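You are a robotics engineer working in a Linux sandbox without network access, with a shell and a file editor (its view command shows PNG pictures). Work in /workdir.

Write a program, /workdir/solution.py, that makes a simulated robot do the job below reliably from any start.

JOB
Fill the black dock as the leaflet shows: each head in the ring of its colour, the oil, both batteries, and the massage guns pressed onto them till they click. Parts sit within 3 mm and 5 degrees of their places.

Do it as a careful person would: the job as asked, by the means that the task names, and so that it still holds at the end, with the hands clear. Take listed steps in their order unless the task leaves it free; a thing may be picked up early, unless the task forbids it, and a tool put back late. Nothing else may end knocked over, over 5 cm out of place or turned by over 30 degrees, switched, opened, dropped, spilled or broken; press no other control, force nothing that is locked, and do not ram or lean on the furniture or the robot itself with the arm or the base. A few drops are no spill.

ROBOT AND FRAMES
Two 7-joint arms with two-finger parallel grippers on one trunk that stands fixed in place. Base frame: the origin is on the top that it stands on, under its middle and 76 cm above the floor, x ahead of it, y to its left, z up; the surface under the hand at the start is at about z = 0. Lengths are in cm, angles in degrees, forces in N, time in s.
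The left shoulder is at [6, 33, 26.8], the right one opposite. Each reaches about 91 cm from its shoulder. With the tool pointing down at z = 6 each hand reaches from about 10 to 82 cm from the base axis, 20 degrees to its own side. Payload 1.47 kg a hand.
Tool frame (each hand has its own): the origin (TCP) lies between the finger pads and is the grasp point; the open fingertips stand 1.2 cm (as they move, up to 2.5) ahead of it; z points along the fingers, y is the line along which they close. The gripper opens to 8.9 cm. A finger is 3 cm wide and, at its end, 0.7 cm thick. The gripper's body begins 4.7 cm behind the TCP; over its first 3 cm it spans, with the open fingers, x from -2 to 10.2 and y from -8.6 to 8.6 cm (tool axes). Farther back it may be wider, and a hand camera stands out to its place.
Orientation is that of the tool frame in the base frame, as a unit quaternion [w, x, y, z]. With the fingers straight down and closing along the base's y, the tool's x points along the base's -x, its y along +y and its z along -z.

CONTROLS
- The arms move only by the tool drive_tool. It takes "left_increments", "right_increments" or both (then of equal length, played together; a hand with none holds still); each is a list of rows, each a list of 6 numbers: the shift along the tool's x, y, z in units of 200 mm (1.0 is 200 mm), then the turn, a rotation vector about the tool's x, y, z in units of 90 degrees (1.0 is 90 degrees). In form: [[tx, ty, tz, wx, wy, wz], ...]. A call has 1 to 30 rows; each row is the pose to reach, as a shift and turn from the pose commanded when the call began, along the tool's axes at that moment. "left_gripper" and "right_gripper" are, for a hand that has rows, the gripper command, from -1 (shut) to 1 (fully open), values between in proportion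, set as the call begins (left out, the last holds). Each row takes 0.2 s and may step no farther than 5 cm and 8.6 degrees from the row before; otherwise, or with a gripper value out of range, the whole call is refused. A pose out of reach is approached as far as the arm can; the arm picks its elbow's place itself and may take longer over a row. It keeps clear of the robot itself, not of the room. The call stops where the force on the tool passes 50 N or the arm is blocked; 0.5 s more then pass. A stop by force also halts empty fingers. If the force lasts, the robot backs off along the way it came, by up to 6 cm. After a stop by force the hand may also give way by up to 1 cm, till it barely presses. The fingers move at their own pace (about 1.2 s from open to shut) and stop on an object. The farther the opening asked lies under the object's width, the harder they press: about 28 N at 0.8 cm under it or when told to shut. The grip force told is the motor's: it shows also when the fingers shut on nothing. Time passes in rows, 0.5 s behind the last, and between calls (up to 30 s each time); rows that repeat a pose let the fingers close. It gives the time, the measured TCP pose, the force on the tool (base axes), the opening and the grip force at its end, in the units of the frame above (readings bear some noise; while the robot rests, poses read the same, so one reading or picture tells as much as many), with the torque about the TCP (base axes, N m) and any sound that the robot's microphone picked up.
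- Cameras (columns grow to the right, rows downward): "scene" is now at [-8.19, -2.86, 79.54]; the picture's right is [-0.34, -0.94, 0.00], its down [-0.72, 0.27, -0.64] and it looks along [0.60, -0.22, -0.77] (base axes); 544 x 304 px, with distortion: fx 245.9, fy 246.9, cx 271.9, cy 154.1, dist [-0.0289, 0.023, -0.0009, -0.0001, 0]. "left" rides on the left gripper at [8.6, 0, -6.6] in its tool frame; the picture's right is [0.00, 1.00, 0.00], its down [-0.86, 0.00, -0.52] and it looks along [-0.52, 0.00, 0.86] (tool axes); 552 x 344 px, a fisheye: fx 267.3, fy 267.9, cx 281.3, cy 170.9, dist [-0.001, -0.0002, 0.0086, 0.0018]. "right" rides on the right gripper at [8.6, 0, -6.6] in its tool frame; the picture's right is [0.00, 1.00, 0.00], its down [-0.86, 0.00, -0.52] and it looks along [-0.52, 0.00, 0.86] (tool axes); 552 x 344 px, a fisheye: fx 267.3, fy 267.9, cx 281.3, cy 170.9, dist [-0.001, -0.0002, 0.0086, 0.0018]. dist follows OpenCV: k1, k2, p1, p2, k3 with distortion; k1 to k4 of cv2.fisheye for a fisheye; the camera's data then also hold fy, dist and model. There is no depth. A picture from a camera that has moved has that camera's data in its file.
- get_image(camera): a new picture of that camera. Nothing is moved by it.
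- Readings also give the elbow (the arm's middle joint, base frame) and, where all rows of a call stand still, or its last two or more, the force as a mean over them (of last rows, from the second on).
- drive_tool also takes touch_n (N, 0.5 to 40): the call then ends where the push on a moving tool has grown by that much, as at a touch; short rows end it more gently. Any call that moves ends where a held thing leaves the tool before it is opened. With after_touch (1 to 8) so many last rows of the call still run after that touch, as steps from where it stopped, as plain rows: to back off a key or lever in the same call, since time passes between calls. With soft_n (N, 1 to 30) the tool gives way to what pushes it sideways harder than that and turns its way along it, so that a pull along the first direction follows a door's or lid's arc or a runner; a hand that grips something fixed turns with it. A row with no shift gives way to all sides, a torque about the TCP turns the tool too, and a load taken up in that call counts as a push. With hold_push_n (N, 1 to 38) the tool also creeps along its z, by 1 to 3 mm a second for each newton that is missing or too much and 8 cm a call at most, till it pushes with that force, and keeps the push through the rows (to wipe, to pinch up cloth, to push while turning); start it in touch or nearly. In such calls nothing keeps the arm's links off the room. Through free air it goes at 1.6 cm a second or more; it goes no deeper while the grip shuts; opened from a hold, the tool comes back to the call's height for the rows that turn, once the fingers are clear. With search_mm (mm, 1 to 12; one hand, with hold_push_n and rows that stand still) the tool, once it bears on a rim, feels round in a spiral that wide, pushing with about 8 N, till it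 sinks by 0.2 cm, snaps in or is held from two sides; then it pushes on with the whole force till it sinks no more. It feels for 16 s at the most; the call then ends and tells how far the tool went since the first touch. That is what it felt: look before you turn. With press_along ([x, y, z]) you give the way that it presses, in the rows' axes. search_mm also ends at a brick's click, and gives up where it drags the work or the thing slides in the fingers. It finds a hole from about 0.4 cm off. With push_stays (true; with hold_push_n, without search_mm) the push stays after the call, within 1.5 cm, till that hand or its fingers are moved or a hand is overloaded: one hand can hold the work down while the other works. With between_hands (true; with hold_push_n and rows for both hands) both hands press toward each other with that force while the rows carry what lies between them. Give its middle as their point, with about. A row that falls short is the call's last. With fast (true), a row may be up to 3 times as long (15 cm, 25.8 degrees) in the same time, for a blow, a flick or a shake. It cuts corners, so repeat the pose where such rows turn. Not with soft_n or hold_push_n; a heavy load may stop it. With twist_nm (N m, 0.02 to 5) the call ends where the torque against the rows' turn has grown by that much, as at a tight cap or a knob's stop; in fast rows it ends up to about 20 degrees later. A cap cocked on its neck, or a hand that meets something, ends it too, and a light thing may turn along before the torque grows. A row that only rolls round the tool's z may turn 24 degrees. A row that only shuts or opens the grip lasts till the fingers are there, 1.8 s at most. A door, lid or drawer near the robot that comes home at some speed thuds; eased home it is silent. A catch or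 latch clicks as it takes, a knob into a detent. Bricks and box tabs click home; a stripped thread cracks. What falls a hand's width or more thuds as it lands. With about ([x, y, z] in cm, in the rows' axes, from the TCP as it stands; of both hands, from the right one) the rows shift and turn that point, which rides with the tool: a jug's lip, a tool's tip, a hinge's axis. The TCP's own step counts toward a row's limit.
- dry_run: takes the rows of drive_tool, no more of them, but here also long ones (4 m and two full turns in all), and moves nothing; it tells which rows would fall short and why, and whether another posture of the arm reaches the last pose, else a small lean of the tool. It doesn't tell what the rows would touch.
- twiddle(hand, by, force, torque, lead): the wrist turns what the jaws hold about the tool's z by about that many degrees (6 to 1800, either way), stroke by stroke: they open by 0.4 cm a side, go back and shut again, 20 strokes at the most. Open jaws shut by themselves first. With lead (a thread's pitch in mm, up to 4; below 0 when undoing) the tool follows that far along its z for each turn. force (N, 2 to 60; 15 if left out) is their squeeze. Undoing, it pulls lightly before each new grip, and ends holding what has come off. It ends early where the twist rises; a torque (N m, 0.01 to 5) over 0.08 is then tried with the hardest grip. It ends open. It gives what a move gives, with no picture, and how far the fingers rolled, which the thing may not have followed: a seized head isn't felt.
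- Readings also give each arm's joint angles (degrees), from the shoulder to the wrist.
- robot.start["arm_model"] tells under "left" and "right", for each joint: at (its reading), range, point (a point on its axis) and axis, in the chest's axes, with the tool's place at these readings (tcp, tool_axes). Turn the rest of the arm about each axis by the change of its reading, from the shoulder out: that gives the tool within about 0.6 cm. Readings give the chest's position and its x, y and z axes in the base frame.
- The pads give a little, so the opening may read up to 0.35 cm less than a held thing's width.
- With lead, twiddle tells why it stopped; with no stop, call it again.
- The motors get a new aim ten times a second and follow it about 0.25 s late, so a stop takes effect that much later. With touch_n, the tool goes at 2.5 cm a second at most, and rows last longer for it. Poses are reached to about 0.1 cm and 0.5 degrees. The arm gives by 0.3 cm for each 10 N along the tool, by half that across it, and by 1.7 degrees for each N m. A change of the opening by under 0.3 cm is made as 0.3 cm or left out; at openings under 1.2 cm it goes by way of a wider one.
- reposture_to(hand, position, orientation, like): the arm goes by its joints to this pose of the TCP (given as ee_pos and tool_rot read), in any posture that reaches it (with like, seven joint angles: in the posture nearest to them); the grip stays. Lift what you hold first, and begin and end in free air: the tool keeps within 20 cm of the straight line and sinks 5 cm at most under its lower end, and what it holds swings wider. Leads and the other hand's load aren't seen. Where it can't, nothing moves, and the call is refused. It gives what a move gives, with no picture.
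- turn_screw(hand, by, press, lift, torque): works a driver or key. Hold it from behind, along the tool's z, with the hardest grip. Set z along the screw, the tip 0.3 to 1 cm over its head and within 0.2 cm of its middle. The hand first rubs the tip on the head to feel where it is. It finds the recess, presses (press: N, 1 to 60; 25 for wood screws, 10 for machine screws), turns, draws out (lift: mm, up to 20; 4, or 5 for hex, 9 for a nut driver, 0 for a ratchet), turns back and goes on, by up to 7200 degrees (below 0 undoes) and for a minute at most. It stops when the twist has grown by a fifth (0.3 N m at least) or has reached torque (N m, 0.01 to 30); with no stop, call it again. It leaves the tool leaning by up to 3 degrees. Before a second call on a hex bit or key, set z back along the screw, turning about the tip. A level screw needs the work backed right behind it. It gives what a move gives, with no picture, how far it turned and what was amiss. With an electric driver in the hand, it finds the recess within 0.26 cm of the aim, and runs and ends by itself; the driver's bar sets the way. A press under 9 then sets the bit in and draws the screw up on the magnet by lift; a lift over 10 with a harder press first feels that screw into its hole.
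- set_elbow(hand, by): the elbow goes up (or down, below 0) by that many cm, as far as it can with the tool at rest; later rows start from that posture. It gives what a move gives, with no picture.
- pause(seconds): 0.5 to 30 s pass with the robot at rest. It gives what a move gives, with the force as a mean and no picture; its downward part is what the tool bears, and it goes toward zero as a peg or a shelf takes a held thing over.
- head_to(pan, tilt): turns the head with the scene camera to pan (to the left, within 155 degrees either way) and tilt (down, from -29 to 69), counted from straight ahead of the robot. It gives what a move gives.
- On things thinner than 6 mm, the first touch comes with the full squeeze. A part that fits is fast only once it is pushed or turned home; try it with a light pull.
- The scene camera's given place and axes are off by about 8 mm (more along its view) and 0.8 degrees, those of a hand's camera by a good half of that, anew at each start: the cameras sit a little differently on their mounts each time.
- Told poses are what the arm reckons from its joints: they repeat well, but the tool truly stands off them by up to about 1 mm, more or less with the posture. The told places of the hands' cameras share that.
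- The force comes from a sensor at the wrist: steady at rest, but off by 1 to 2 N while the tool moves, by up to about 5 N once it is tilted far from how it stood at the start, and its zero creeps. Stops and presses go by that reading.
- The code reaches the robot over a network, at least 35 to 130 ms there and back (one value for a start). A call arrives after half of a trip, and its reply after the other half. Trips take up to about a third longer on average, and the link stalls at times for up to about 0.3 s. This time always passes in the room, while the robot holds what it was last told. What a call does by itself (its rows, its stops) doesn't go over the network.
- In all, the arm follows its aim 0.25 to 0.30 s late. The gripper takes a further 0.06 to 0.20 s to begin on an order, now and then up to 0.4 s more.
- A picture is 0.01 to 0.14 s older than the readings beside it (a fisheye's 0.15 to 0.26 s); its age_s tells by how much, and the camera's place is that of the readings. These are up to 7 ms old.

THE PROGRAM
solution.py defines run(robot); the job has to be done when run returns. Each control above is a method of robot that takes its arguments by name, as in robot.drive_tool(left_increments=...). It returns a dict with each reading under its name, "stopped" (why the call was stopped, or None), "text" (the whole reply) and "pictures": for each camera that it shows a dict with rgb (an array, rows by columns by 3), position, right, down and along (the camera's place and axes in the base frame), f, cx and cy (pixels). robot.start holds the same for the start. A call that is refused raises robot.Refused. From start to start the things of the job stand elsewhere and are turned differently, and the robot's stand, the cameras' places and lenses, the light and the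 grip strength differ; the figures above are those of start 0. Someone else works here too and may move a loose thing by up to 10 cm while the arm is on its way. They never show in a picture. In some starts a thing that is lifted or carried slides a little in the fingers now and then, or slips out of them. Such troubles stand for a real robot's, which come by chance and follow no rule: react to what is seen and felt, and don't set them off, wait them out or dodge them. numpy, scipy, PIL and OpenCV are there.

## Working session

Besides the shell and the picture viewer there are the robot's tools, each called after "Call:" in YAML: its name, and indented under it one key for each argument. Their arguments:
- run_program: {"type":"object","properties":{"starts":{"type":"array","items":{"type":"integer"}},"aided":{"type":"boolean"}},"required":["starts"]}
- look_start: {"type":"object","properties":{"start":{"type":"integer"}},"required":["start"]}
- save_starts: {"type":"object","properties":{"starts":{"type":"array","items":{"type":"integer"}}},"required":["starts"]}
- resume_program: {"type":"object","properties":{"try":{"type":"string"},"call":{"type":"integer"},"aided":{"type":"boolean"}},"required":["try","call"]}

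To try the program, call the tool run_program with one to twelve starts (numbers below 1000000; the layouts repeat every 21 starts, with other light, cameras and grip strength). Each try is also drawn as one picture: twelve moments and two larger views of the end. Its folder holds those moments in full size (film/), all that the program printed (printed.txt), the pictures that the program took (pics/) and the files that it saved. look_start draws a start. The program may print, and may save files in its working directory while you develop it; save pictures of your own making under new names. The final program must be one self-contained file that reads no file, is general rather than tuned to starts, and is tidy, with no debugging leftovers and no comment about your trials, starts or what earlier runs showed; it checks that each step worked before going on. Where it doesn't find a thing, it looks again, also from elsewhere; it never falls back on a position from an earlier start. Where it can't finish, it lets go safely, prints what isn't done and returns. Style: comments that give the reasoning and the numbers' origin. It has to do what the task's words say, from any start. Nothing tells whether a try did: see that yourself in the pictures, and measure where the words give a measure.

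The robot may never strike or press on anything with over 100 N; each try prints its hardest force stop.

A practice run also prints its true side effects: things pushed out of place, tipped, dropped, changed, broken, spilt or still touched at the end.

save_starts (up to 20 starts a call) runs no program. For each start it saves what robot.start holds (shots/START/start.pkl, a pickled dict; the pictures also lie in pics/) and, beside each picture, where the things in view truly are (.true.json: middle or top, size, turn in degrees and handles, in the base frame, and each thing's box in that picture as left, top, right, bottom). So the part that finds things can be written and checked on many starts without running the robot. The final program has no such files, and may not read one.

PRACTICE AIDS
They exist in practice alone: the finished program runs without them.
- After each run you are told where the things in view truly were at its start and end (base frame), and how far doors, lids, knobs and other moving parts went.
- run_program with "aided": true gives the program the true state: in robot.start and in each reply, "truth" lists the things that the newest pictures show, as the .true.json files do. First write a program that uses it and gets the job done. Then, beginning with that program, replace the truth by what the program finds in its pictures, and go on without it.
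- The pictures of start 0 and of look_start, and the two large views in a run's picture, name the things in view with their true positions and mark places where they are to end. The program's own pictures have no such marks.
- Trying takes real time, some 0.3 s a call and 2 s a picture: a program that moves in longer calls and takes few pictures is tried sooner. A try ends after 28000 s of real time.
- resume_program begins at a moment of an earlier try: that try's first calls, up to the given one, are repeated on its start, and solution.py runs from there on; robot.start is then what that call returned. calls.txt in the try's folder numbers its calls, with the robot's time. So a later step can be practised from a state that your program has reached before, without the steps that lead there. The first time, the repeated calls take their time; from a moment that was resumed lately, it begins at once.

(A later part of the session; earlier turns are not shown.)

Call:
run_program:
  starts: [60,40,62,27,24,34,44,56]
  aided: true

```text
start 60: the program ran to its end; ended at 798 s after 345 calls; force stops 0; side effects: none; picture: runs/021_start60/film.png
truly, at the start (base frame, cm): massage gun dock middle [58.0, -20.5, 1.4], turned -5.0 degrees; ball massage head middle [66.1, -0.7, 3.9], turned 92.0 degrees; flat massage head middle [65.5, 15.3, 3.0], turned 92.0 degrees; bullet massage head middle [66.3, -41.3, 3.8], turned 83.0 degrees; fork massage head middle [65.8, 7.3, 3.6], turned 92.0 degrees; wedge massage head middle [64.3, -57.1, 3.6], turned 83.0 degrees; cushion massage head middle [64.1, -51.3, 3.5], turned -27.0 degrees; massage oil bottle middle [58.0, -37.6, 5.4], turned 83.0 degrees; gun battery middle [55.4, -58.4, 4.1],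 turned 83.0 degrees; gun battery middle [56.7, 17.3, 4.1], turned 92.0 degrees; massage gun middle [55.3, -44.4, 6.0], turned -96.0 degrees; massage gun middle [57.1, 6.9, 6.0], turned 2.0 degrees; right massage gun parts tray middle [61.1, 7.1, 1.0], turned 92.0 degrees; massage gun dock leaflet middle [26.5, -14.8, 13.3], turned 100.0 degrees; left massage gun parts tray middle [60.7, -48.6, 1.0], turned 83.0 degrees; tee shirt middle [16.4, -51.0, 2.2], its own corners (two of the hem, then the upper outer ends) [[-9.1, -39.6, 0.3], [-9.0, -55.9, 0.9], [25.4, -60.5, 3.5], [26.5, -40.3, 4.6]], the middle of its top edge [38.5, -51.4, 0.8], 34% lying open
truly, at the end (base frame, cm): massage gun dock middle [58.0, -20.5, 1.4], turned -5.0 degrees; ball massage head middle [49.9, -27.0, 4.3], turned 88.0 degrees; flat massage head middle [57.4, -27.6, 3.4], turned 117.0 degrees; bullet massage head middle [64.8, -28.3, 4.2], turned 132.0 degrees; fork massage head middle [50.3, -21.2, 4.0], turned 174.0 degrees; wedge massage head middle [57.9, -21.9, 4.0], turned 175.0 degrees; cushion massage head middle [65.4, -22.6, 3.9], turned 36.0 degrees; massage oil bottle middle [58.6, -14.5, 5.8], turned 42.0 degrees; gun battery middle [66.0, -15.3, 4.5], turned 175.0 degrees; gun battery middle [51.1, -13.8, 4.5], turned -5.0 degrees; massage gun middle [51.0, -14.3, 11.9], turned -6.0 degrees; massage gun middle [66.0, -15.7, 11.9], turned -6.0 degrees; table box left latch middle [36.3, 37.7, 11.9], turned to 148.0 degrees (shut 0.0, open 150.0); storage box middle [36.0, 55.0, 8.0], turned 91.0 degrees; left massage gun parts tray middle [60.6, -48.6, 1.0], turned 83.0 degrees; green t-shirt middle [58.7, 53.0, 3.0], its own corners (two of the hem, then the upper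 outer ends) [[66.4, 50.9, 0.2], [59.8, 55.9, 0.5], [59.9, 61.6, 0.1], [64.2, 44.1, 0.1]], the middle of its top edge [48.8, 55.5, 0.9], 18% lying open
truly, parts that move: table box left latch turns from 0 (shut) to 150 (open) degrees: 148 at the start, 148 to 148 on the way, 148 at the end
The dock is filled and both guns have clicked.
[c345 t798 r947] end

start 40: the program ran to its end; ended at 676 s after 302 calls; force stops 0; side effects: none; picture: runs/021_start40/film.png
truly, at the start (base frame, cm): massage gun dock middle [57.9, -25.6, 1.4], turned 89.0 degrees; ball massage head middle [65.7, -5.9, 3.9], turned 88.0 degrees; flat massage head middle [66.2, 10.1, 3.0], turned 88.0 degrees; bullet massage head middle [66.4, -45.6, 3.8], turned 93.0 degrees; fork massage head middle [64.2, 0.6, 3.6], turned -166.0 degrees; wedge massage head middle [67.4, -61.5, 3.6], turned 93.0 degrees; cushion massage head middle [66.9, -53.6, 3.5], turned 93.0 degrees; massage oil bottle middle [57.6, -43.5, 5.4], turned 93.0 degrees; gun battery middle [58.8, -64.5, 4.1], turned 93.0 degrees; gun battery middle [57.6, 12.8, 4.1], turned 88.0 degrees; massage gun middle [58.2, -54.0, 6.0], turned -177.0 degrees; massage gun middle [57.3, 2.3, 6.0], turned -2.0 degrees; right massage gun parts tray middle [61.3, 2.3, 1.0], turned 88.0 degrees; massage gun dock leaflet middle [23.0, -18.3, 13.3], turned 88.0 degrees; left massage gun parts tray middle [62.2, -53.8, 1.0], turned 93.0 degrees; table box left latch middle [36.3, 32.7, 11.9], turned to 148.0 degrees (shut 0.0, open 150.0)
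truly, at the end (base frame, cm): massage gun dock middle [57.9, -25.6, 1.4], turned 89.0 degrees; ball massage head middle [64.9, -33.2, 4.3], turned 61.0 degrees; flat massage head middle [65.2, -25.7, 3.4], turned 64.0 degrees; bullet massage head middle [65.3, -18.3, 4.2], turned 116.0 degrees; fork massage head middle [59.2, -33.0, 4.0], turned 89.0 degrees; wedge massage head middle [59.4, -25.6, 4.0], turned 88.0 degrees; cushion massage head middle [59.5, -18.1, 3.9], turned 127.0 degrees; massage oil bottle middle [52.0, -25.5, 5.8], turned 141.0 degrees; gun battery middle [52.1, -18.0, 4.5], turned -91.0 degrees; gun battery middle [51.8, -32.9, 4.5], turned 89.0 degrees; massage gun middle [52.3, -32.9, 11.9], turned 89.0 degrees; massage gun middle [52.6, -18.0, 11.9], turned 89.0 degrees; table box left latch middle [36.3, 32.7, 11.9], turned to 148.0 degrees (shut 0.0, open 150.0); storage box middle [36.0, 50.0, 8.0], turned 91.0 degrees; green t-shirt middle [58.7, 48.0, 3.0], its own corners (two of the hem, then the upper outer ends) [[66.4, 45.9, 0.2], [59.8, 50.9, 0.5], [59.9, 56.6, 0.1], [64.2, 39.1, 0.1]], the middle of its top edge [48.8, 50.5, 0.9], 18% lying open; table box right latch middle [35.7, 67.3, 11.9], turned to 148.0 degrees (shut 0.0, open 150.0)
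truly, parts that move: table box left latch turns from 0 (shut) to 150 (open) degrees: 148 at the start, 148 to 148 on the way, 148 at the end; table box right latch turns from 0 (shut) to 150 (open) degrees: 148 at the start, 148 to 148 on the way, 148 at the end
The dock is filled and both guns have clicked.
[c302 t676 r816] end

start 62: the program ran to its end; ended at 875 s after 364 calls; force stops 0; side effects: none; picture: runs/021_start62/film.png
truly, at the start (base frame, cm): massage gun dock middle [60.0, -20.8, 1.4], turned -81.0 degrees; ball massage head middle [66.6, 0.8, 3.9], turned 90.0 degrees; flat massage head middle [66.7, 16.8, 3.0], turned 90.0 degrees; bullet massage head middle [66.9, -41.8, 3.8], turned 89.0 degrees; fork massage head middle [66.7, 8.8, 3.6], turned 90.0 degrees; wedge massage head middle [66.6, -57.8, 3.6], turned 89.0 degrees; cushion massage head middle [66.8, -49.8, 3.5], turned 89.0 degrees; massage oil bottle middle [58.3, -39.0, 5.4], turned 89.0 degrees; gun battery middle [57.9, -60.0, 4.1], turned 89.0 degrees; gun battery middle [58.1, 19.2, 4.1], turned 90.0 degrees; massage gun middle [58.1, -49.5, 6.0], turned 179.0 degrees; massage gun middle [58.0, 8.7, 6.0], turned 0.0 degrees; massage gun dock leaflet middle [23.2, -8.9, 13.3], turned 85.0 degrees; right massage gun parts tray middle [62.0, 8.8, 1.0], turned 90.0 degrees; table box left latch middle [36.3, 37.7, 11.9], turned to 148.0 degrees (shut 0.0, open 150.0); tee shirt middle [16.4, -51.0, 2.2], its own corners (two of the hem, then the upper outer ends) [[-9.1, -39.6, 0.3], [-9.0, -55.9, 0.9], [25.4, -60.5, 3.5], [26.5, -40.3, 4.6]], the middle of its top edge [38.5, -51.4, 0.8], 34% lying open
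truly, at the end (base frame, cm): massage gun dock middle [59.9, -20.8, 1.4], turned -81.0 degrees; ball massage head middle [51.7, -14.6, 4.3], turned 96.0 degrees; flat massage head middle [52.9, -21.9, 3.4], turned 65.0 degrees; bullet massage head middle [54.1, -29.3, 4.2], turned 106.0 degrees; fork massage head middle [57.3, -13.5, 4.0], turned 99.0 degrees; wedge massage head middle [58.5, -20.9, 4.0], turned 100.0 degrees; cushion massage head middle [59.8, -28.4, 3.9], turned 111.0 degrees; massage oil bottle middle [65.9, -19.8, 5.8], turned 141.0 degrees; gun battery middle [64.7, -12.4, 4.5], turned -81.0 degrees; gun battery middle [67.1, -27.2, 4.5], turned -81.0 degrees; massage gun middle [66.6, -27.2, 11.9], turned -81.0 degrees; massage gun middle [64.2, -12.5, 11.9], turned -80.0 degrees; table box left latch middle [36.3, 37.7, 11.9], turned to 148.0 degrees (shut 0.0, open 150.0); storage box middle [36.0, 55.0, 8.0], turned 91.0 degrees; green t-shirt middle [58.7, 53.0, 3.0], its own corners (two of the hem, then the upper outer ends) [[66.4, 50.9, 0.2], [59.8, 55.9, 0.5], [59.9, 61.6, 0.1], [64.2, 44.1, 0.1]], the middle of its top edge [48.8, 55.5, 0.9], 18% lying open; left massage gun parts tray middle [62.0, -49.7, 1.0], turned 89.0 degrees
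truly, parts that move: table box left latch turns from 0 (shut) to 150 (open) degrees: 148 at the start, 148 to 148 on the way, 148 at the end
The dock is filled and both guns have clicked.
[c364 t875 r999] end

start 27: the program ran to its end; ended at 804 s after 349 calls; force stops 0; side effects: none; picture: runs/021_start27/film.png
truly, at the start (base frame, cm): massage gun dock middle [56.2, -20.6, 1.4], turned 90.0 degrees; ball massage head middle [65.6, 1.8, 3.9], turned 98.0 degrees; flat massage head middle [63.5, 17.6, 3.0], turned 98.0 degrees; bullet massage head middle [66.7, -41.4, 3.8], turned 89.0 degrees; fork massage head middle [64.5, 9.7, 3.6], turned 98.0 degrees; wedge massage head middle [66.5, -57.4, 3.6], turned 89.0 degrees; cushion massage head middle [66.6, -49.4, 3.5], turned 89.0 degrees; massage oil bottle middle [58.0, -38.7, 5.4], turned 89.0 degrees; gun battery middle [57.7, -59.6, 4.1], turned 89.0 degrees; gun battery middle [54.5, 18.8, 4.1], turned 98.0 degrees; massage gun middle [57.9, -49.2, 6.0], turned 179.0 degrees; massage gun middle [55.7, 4.1, 3.0], turned -30.0 degrees; massage gun dock leaflet middle [26.5, -12.0, 13.3], turned 85.0 degrees; right massage gun parts tray middle [59.9, 9.0, 1.0], turned 98.0 degrees; left massage gun parts tray middle [61.9, -49.3, 1.0], turned 89.0 degrees; table box left latch middle [36.3, 37.7, 11.9], turned to 148.0 degrees (shut 0.0, open 150.0)
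truly, at the end (base frame, cm): massage gun dock middle [56.3, -20.6, 1.4], turned 90.0 degrees; ball massage head middle [63.4, -28.1, 4.3], turned 85.0 degrees; flat massage head middle [63.5, -20.6, 3.4], turned 31.0 degrees; bullet massage head middle [63.5, -13.1, 4.2], turned 113.0 degrees; fork massage head middle [57.6, -28.0, 4.0], turned 89.0 degrees; wedge massage head middle [57.7, -20.5, 4.0], turned 90.0 degrees; cushion massage head middle [57.7, -13.0, 3.9], turned 120.0 degrees; massage oil bottle middle [50.3, -20.5, 5.8], turned 148.0 degrees; gun battery middle [50.3, -13.0, 4.5], turned -90.0 degrees; gun battery middle [50.2, -28.1, 4.5], turned 90.0 degrees; massage gun middle [50.7, -28.1, 11.9], turned 90.0 degrees; massage gun middle [50.8, -13.0, 11.9], turned 91.0 degrees; table box left latch middle [36.3, 37.7, 11.9], turned to 148.0 degrees (shut 0.0, open 150.0); storage box middle [36.0, 55.0, 8.0], turned 91.0 degrees; green t-shirt middle [58.7, 53.0, 3.0], its own corners (two of the hem, then the upper outer ends) [[66.4, 50.9, 0.2], [59.8, 55.9, 0.5], [59.9, 61.6, 0.1], [64.2, 44.1, 0.1]], the middle of its top edge [48.8, 55.5, 0.9], 18% lying open; left massage gun parts tray middle [61.8, -49.3, 1.0], turned 89.0 degrees
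truly, parts that move: table box left latch turns from 0 (shut) to 150 (open) degrees: 148 at the start, 148 to 148 on the way, 148 at the end
The dock is filled and both guns have clicked.
[c349 t804 r970] end

start 24: the program ran to its end; ended at 820 s after 359 calls; force stops 0; side effects: none; picture: runs/021_start24/film.png
truly, at the start (base frame, cm): massage gun dock middle [62.0, -22.1, 1.4], turned 91.0 degrees; ball massage head middle [66.1, -1.6, 3.9], turned 92.0 degrees; flat massage head middle [65.6, 14.4, 3.0], turned 92.0 degrees; bullet massage head middle [66.1, -42.4, 3.8], turned 95.0 degrees; fork massage head middle [64.0, 4.9, 3.6], turned -152.0 degrees; wedge massage head middle [67.6, -58.4, 3.6], turned 95.0 degrees; cushion massage head middle [66.8, -50.4, 3.5], turned 95.0 degrees; massage oil bottle middle [57.2, -40.6, 5.4], turned 95.0 degrees; gun battery middle [59.1, -61.6, 4.1], turned 95.0 degrees; gun battery middle [56.9, 16.6, 4.1], turned 92.0 degrees; massage gun middle [58.2, -51.1, 6.0], turned -175.0 degrees; massage gun middle [57.2, 6.1, 6.0], turned 2.0 degrees; massage gun dock leaflet middle [29.1, -7.4, 13.3], turned 84.0 degrees; left massage gun parts tray middle [62.2, -50.8, 1.0], turned 95.0 degrees; right massage gun parts tray middle [61.2, 6.3, 1.0], turned 92.0 degrees; tee shirt middle [16.4, -51.0, 2.2], its own corners (two of the hem, then the upper outer ends) [[-9.1, -39.6, 0.3], [-9.0, -55.9, 0.9], [25.4, -60.5, 3.5], [26.5, -40.3, 4.6]], the middle of its top edge [38.5, -51.4, 0.8], 34% lying open
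truly, at the end (base frame, cm): massage gun dock middle [62.0, -22.1, 1.4], turned 91.0 degrees; ball massage head middle [69.4, -29.3, 4.3], turned 63.0 degrees; flat massage head middle [69.3, -21.9, 3.4], turned 50.0 degrees; bullet massage head middle [69.1, -14.4, 4.2], turned 120.0 degrees; fork massage head middle [63.7, -29.5, 4.0], turned -88.0 degrees; wedge massage head middle [63.4, -22.1, 4.0], turned 92.0 degrees; cushion massage head middle [63.3, -14.6, 3.9], turned 129.0 degrees; massage oil bottle middle [56.1, -22.3, 5.8], turned 148.0 degrees; gun battery middle [55.9, -14.7, 4.5], turned -89.0 degrees; gun battery middle [56.3, -29.7, 4.5], turned 91.0 degrees; massage gun middle [56.8, -29.7, 11.9], turned 91.0 degrees; massage gun middle [56.4, -14.7, 11.9], turned 91.0 degrees; table box left latch middle [36.3, 37.7, 11.9], turned to 148.0 degrees (shut 0.0, open 150.0); storage box middle [36.0, 55.0, 8.0], turned 91.0 degrees; green t-shirt middle [58.7, 53.0, 3.0], its own corners (two of the hem, then the upper outer ends) [[66.4, 50.9, 0.2], [59.8, 55.9, 0.5], [59.9, 61.6, 0.1], [64.2, 44.1, 0.1]], the middle of its top edge [48.8, 55.5, 0.9], 18% lying open; left massage gun parts tray middle [62.1, -50.8, 1.0], turned 95.0 degrees
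truly, parts that move: table box left latch turns from 0 (shut) to 150 (open) degrees: 148 at the start, 148 to 148 on the way, 148 at the end
The dock is filled and both guns have clicked.
[c359 t820 r961] end

start 34: the program ran to its end; ended at 706 s after 296 calls; force stops 0; side effects: none; picture: runs/021_start34/film.png
truly, at the start (base frame, cm): massage gun dock middle [56.3, -26.0, 1.4], turned 86.0 degrees; ball massage head middle [61.2, -5.3, 3.9], turned 85.0 degrees; flat massage head middle [62.5, 10.7, 3.0], turned 85.0 degrees; bullet massage head middle [61.3, -48.7, 3.8], turned 91.0 degrees; fork massage head middle [61.9, 2.7, 3.6], turned 85.0 degrees; wedge massage head middle [61.7, -64.7, 3.6], turned 91.0 degrees; cushion massage head middle [59.1, -57.9, 3.5], turned -35.0 degrees; massage oil bottle middle [52.6, -46.3, 5.4], turned 91.0 degrees; gun battery middle [53.0, -67.3, 4.1], turned 91.0 degrees; gun battery middle [54.1, 13.8, 4.1], turned 85.0 degrees; massage gun middle [52.8, -56.8, 6.0], turned -179.0 degrees; massage gun middle [52.5, -1.2, 3.0], turned -26.0 degrees; right massage gun parts tray middle [57.2, 3.1, 1.0], turned 85.0 degrees; massage gun dock leaflet middle [25.2, -16.3, 13.3], turned 83.0 degrees; left massage gun parts tray middle [56.8, -56.8, 1.0], turned 91.0 degrees; table box left latch middle [31.3, 32.7, 11.9], turned to 148.0 degrees (shut 0.0, open 150.0)
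truly, at the end (base frame, cm): massage gun dock middle [56.3, -25.9, 1.4], turned 86.0 degrees; ball massage head middle [63.0, -33.9, 4.3], turned 80.0 degrees; flat massage head middle [63.6, -26.4, 3.4], turned 53.0 degrees; bullet massage head middle [63.9, -18.9, 4.2], turned 119.0 degrees; fork massage head middle [57.3, -33.5, 4.0], turned 87.0 degrees; wedge massage head middle [57.8, -26.1, 4.0], turned 85.0 degrees; cushion massage head middle [58.3, -18.6, 3.9], turned -16.0 degrees; massage oil bottle middle [50.4, -25.5, 5.8], turned 153.0 degrees; gun battery middle [50.8, -18.1, 4.5], turned -94.0 degrees; gun battery middle [49.8, -33.1, 4.5], turned 86.0 degrees; massage gun middle [50.3, -33.1, 11.9], turned 86.0 degrees; massage gun middle [51.3, -18.1, 11.9], turned 86.0 degrees; table box left latch middle [31.3, 32.7, 11.9], turned to 148.0 degrees (shut 0.0, open 150.0); storage box middle [31.0, 50.0, 8.0], turned 91.0 degrees; green t-shirt middle [53.7, 48.0, 3.0], its own corners (two of the hem, then the upper outer ends) [[61.4, 45.9, 0.2], [54.8, 50.9, 0.5], [54.9, 56.6, 0.1], [59.2, 39.1, 0.1]], the middle of its top edge [43.8, 50.5, 0.9], 18% lying open; left massage gun parts tray middle [56.8, -56.8, 1.0], turned 91.0 degrees
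truly, parts that move: table box left latch turns from 0 (shut) to 150 (open) degrees: 148 at the start, 148 to 148 on the way, 148 at the end
The dock is filled and both guns have clicked.
[c296 t706 r848] end

start 44: the program ran to its end; ended at 700 s after 309 calls; force stops 0; side effects: none; picture: runs/021_start44/film.png
truly, at the start (base frame, cm): massage gun dock middle [59.1, -20.3, 1.4], turned 86.0 degrees; ball massage head middle [64.7, 0.2, 3.9], turned 92.0 degrees; flat massage head middle [64.2, 16.2, 3.0], turned 92.0 degrees; bullet massage head middle [67.7, -44.6, 3.8], turned 81.0 degrees; fork massage head middle [64.5, 8.2, 3.6], turned 92.0 degrees; wedge massage head middle [65.1, -60.4, 3.6], turned 81.0 degrees; cushion massage head middle [64.7, -51.5, 3.5], turned 58.0 degrees; massage oil bottle middle [59.5, -40.6, 5.4], turned 81.0 degrees; gun battery middle [56.1, -61.3, 4.1], turned 81.0 degrees; gun battery middle [55.4, 18.3, 4.1], turned 92.0 degrees; massage gun middle [57.8, -51.0, 6.0], turned 171.0 degrees; massage gun middle [56.8, 2.7, 3.0], turned 4.0 degrees; massage gun dock leaflet middle [25.2, -14.5, 13.3], turned 88.0 degrees; right massage gun parts tray middle [59.8, 8.0, 1.0], turned 92.0 degrees; tee shirt middle [16.4, -51.0, 2.2], its own corners (two of the hem, then the upper outer ends) [[-9.1, -39.6, 0.3], [-9.0, -55.9, 0.9], [25.4, -60.5, 3.5], [26.5, -40.3, 4.6]], the middle of its top edge [38.5, -51.4, 0.8], 34% lying open; table box left latch middle [36.3, 37.7, 11.9], turned to 148.0 degrees (shut 0.0, open 150.0)
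truly, at the end (base frame, cm): massage gun dock middle [59.1, -20.3, 1.4], turned 86.0 degrees; ball massage head middle [65.7, -28.3, 4.3], turned 93.0 degrees; flat massage head middle [66.2, -20.8, 3.4], turned 38.0 degrees; bullet massage head middle [66.9, -13.4, 4.2], turned 106.0 degrees; fork massage head middle [60.0, -27.8, 4.0], turned 86.0 degrees; wedge massage head middle [60.5, -20.3, 4.0], turned 86.0 degrees; cushion massage head middle [61.1, -12.9, 3.9], turned 103.0 degrees; massage oil bottle middle [53.2, -19.8, 5.8], turned 141.0 degrees; gun battery middle [53.6, -12.4, 4.5], turned -94.0 degrees; gun battery middle [52.5, -27.3, 4.5], turned 86.0 degrees; massage gun middle [53.0, -27.3, 11.9], turned 86.0 degrees; massage gun middle [54.1, -12.5, 11.9], turned 86.0 degrees; table box left latch middle [36.3, 37.7, 11.9], turned to 148.0 degrees (shut 0.0, open 150.0); storage box middle [36.0, 55.0, 8.0], turned 91.0 degrees; green t-shirt middle [58.7, 53.0, 3.0], its own corners (two of the hem, then the upper outer ends) [[66.4, 50.9, 0.2], [59.8, 55.9, 0.5], [59.9, 61.6, 0.1], [64.2, 44.1, 0.1]], the middle of its top edge [48.8, 55.5, 0.9], 18% lying open; left massage gun parts tray middle [61.7, -51.7, 1.0], turned 81.0 degrees
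truly, parts that move: table box left latch turns from 0 (shut) to 150 (open) degrees: 148 at the start, 148 to 148 on the way, 148 at the end
The dock is filled and both guns have clicked.
[c309 t700 r861] end

start 56: the program ran to its end; ended at 715 s after 320 calls; force stops 0; side effects: none; picture: runs/021_start56/film.png
truly, at the start (base frame, cm): massage gun dock middle [57.1, -21.2, 1.4], turned 86.0 degrees; ball massage head middle [64.4, -1.2, 3.9], turned 90.0 degrees; flat massage head middle [64.3, 14.8, 3.0], turned 90.0 degrees; bullet massage head middle [66.7, -41.7, 3.8], turned 90.0 degrees; fork massage head middle [64.3, 6.8, 3.6], turned 90.0 degrees; wedge massage head middle [66.7, -57.7, 3.6], turned 90.0 degrees; cushion massage head middle [65.9, -47.0, 3.5], turned -123.0 degrees; massage oil bottle middle [58.0, -39.1, 5.4], turned 90.0 degrees; gun battery middle [58.0, -60.1, 4.1], turned 90.0 degrees; gun battery middle [55.6, 17.1, 4.1], turned 90.0 degrees; massage gun middle [58.0, -49.6, 6.0], turned 180.0 degrees; massage gun middle [58.1, 1.1, 2.6], turned 61.0 degrees; massage gun dock leaflet middle [23.0, -8.5, 13.3], turned 96.0 degrees; sports vest middle [18.0, -80.7, 3.7], its own corners (two of the hem, then the upper outer ends) [[38.6, -84.7, 0.2], [-4.3, -78.4, 0.9], [8.7, -81.5, 4.1], [31.2, -84.8, 4.0]], the middle of its top edge [20.4, -82.1, 7.2], 30% lying open; shorts middle [16.1, -70.9, 1.0], its own corners (two of the hem, then the upper outer ends) [[42.3, -80.6, 0.2], [37.3, -57.5, 0.2], [-9.2, -63.8, 1.4], [-3.7, -83.6, 0.2]], the middle of its top edge [-7.2, -72.0, 0.6], 49% lying open; right massage gun parts tray middle [59.6, 6.8, 1.0], turned 90.0 degrees
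truly, at the end (base frame, cm): massage gun dock middle [57.1, -21.2, 1.4], turned 86.0 degrees; ball massage head middle [63.8, -29.2, 4.3], turned 80.0 degrees; flat massage head middle [64.3, -21.7, 3.4], turned 65.0 degrees; bullet massage head middle [64.9, -14.2, 4.2], turned 104.0 degrees; fork massage head middle [58.0, -28.7, 4.0], turned 86.0 degrees; wedge massage head middle [58.6, -21.3, 4.0], turned 86.0 degrees; cushion massage head middle [59.1, -13.8, 3.9], turned -140.0 degrees; massage oil bottle middle [51.2, -20.8, 5.8], turned 149.0 degrees; gun battery middle [51.6, -13.4, 4.5], turned -94.0 degrees; gun battery middle [50.7, -28.2, 4.5], turned 86.0 degrees; massage gun middle [51.2, -28.3, 11.9], turned 86.0 degrees; massage gun middle [52.1, -13.4, 11.9], turned 87.0 degrees; table box left latch middle [36.3, 37.7, 11.9], turned to 148.0 degrees (shut 0.0, open 150.0); storage box middle [36.0, 55.0, 8.0], turned 91.0 degrees; green t-shirt middle [58.7, 53.0, 3.0], its own corners (two of the hem, then the upper outer ends) [[66.4, 50.9, 0.2], [59.8, 55.9, 0.5], [59.9, 61.6, 0.1], [64.2, 44.1, 0.1]], the middle of its top edge [48.8, 55.5, 0.9], 18% lying open; left massage gun parts tray middle [62.0, -49.7, 1.0], turned 90.0 degrees
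truly, parts that move: table box left latch turns from 0 (shut) to 150 (open) degrees: 148 at the start, 148 to 148 on the way, 148 at the end
Looking again: stopped in row 7 (right hand): the held thing left the tool; the commanded pose is now the measured one
Looking again: no way to press a gun
The dock is filled and both guns have clicked.
[c320 t715 r876] end
```

```bash
cd /workdir; ls; ls runs | tail -20; wc -l src/*.py; cat tools/build.sh; cat tools/lg.sh
```

```text
__pycache__
pics
runs
shots
solution.py
src
start0
tools
v
019_start13
019_start22
019_start25
019_start28
019_start3
019_start41
020_start31
020_start32
020_start33
020_start36
020_start38
020_start46
021_start24
021_start27
021_start34
021_start40
021_start44
021_start56
021_start60
021_start62
  139 src/a_geometry.py
  205 src/b_shapes.py
  319 src/c_arm.py
  428 src/d_vision.py
  205 src/e_world.py
  203 src/f_plan.py
  420 src/g_job.py
 1919 total
cd /workdir
if [ "$1" = final ]; then cat src/[a-z]_*.py > solution.py; else cat src/[a-z]_*.py tools/wrap.py > solution.py; fi
python -m py_compile solution.py && python -m pyflakes solution.py 2>/dev/null | head; wc -l solution.py
sed -e 's/drive_tool STOP stopped in row \([0-9]*\).*HEARD/stop r\1/' -e 's/ t[0-9]* r[0-9]*\]/]/' "$1" | grep -v "stop r.* None" | grep -v "\] \(put\|fetch\|recover\) " | cut -c1-${2:-260}
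```

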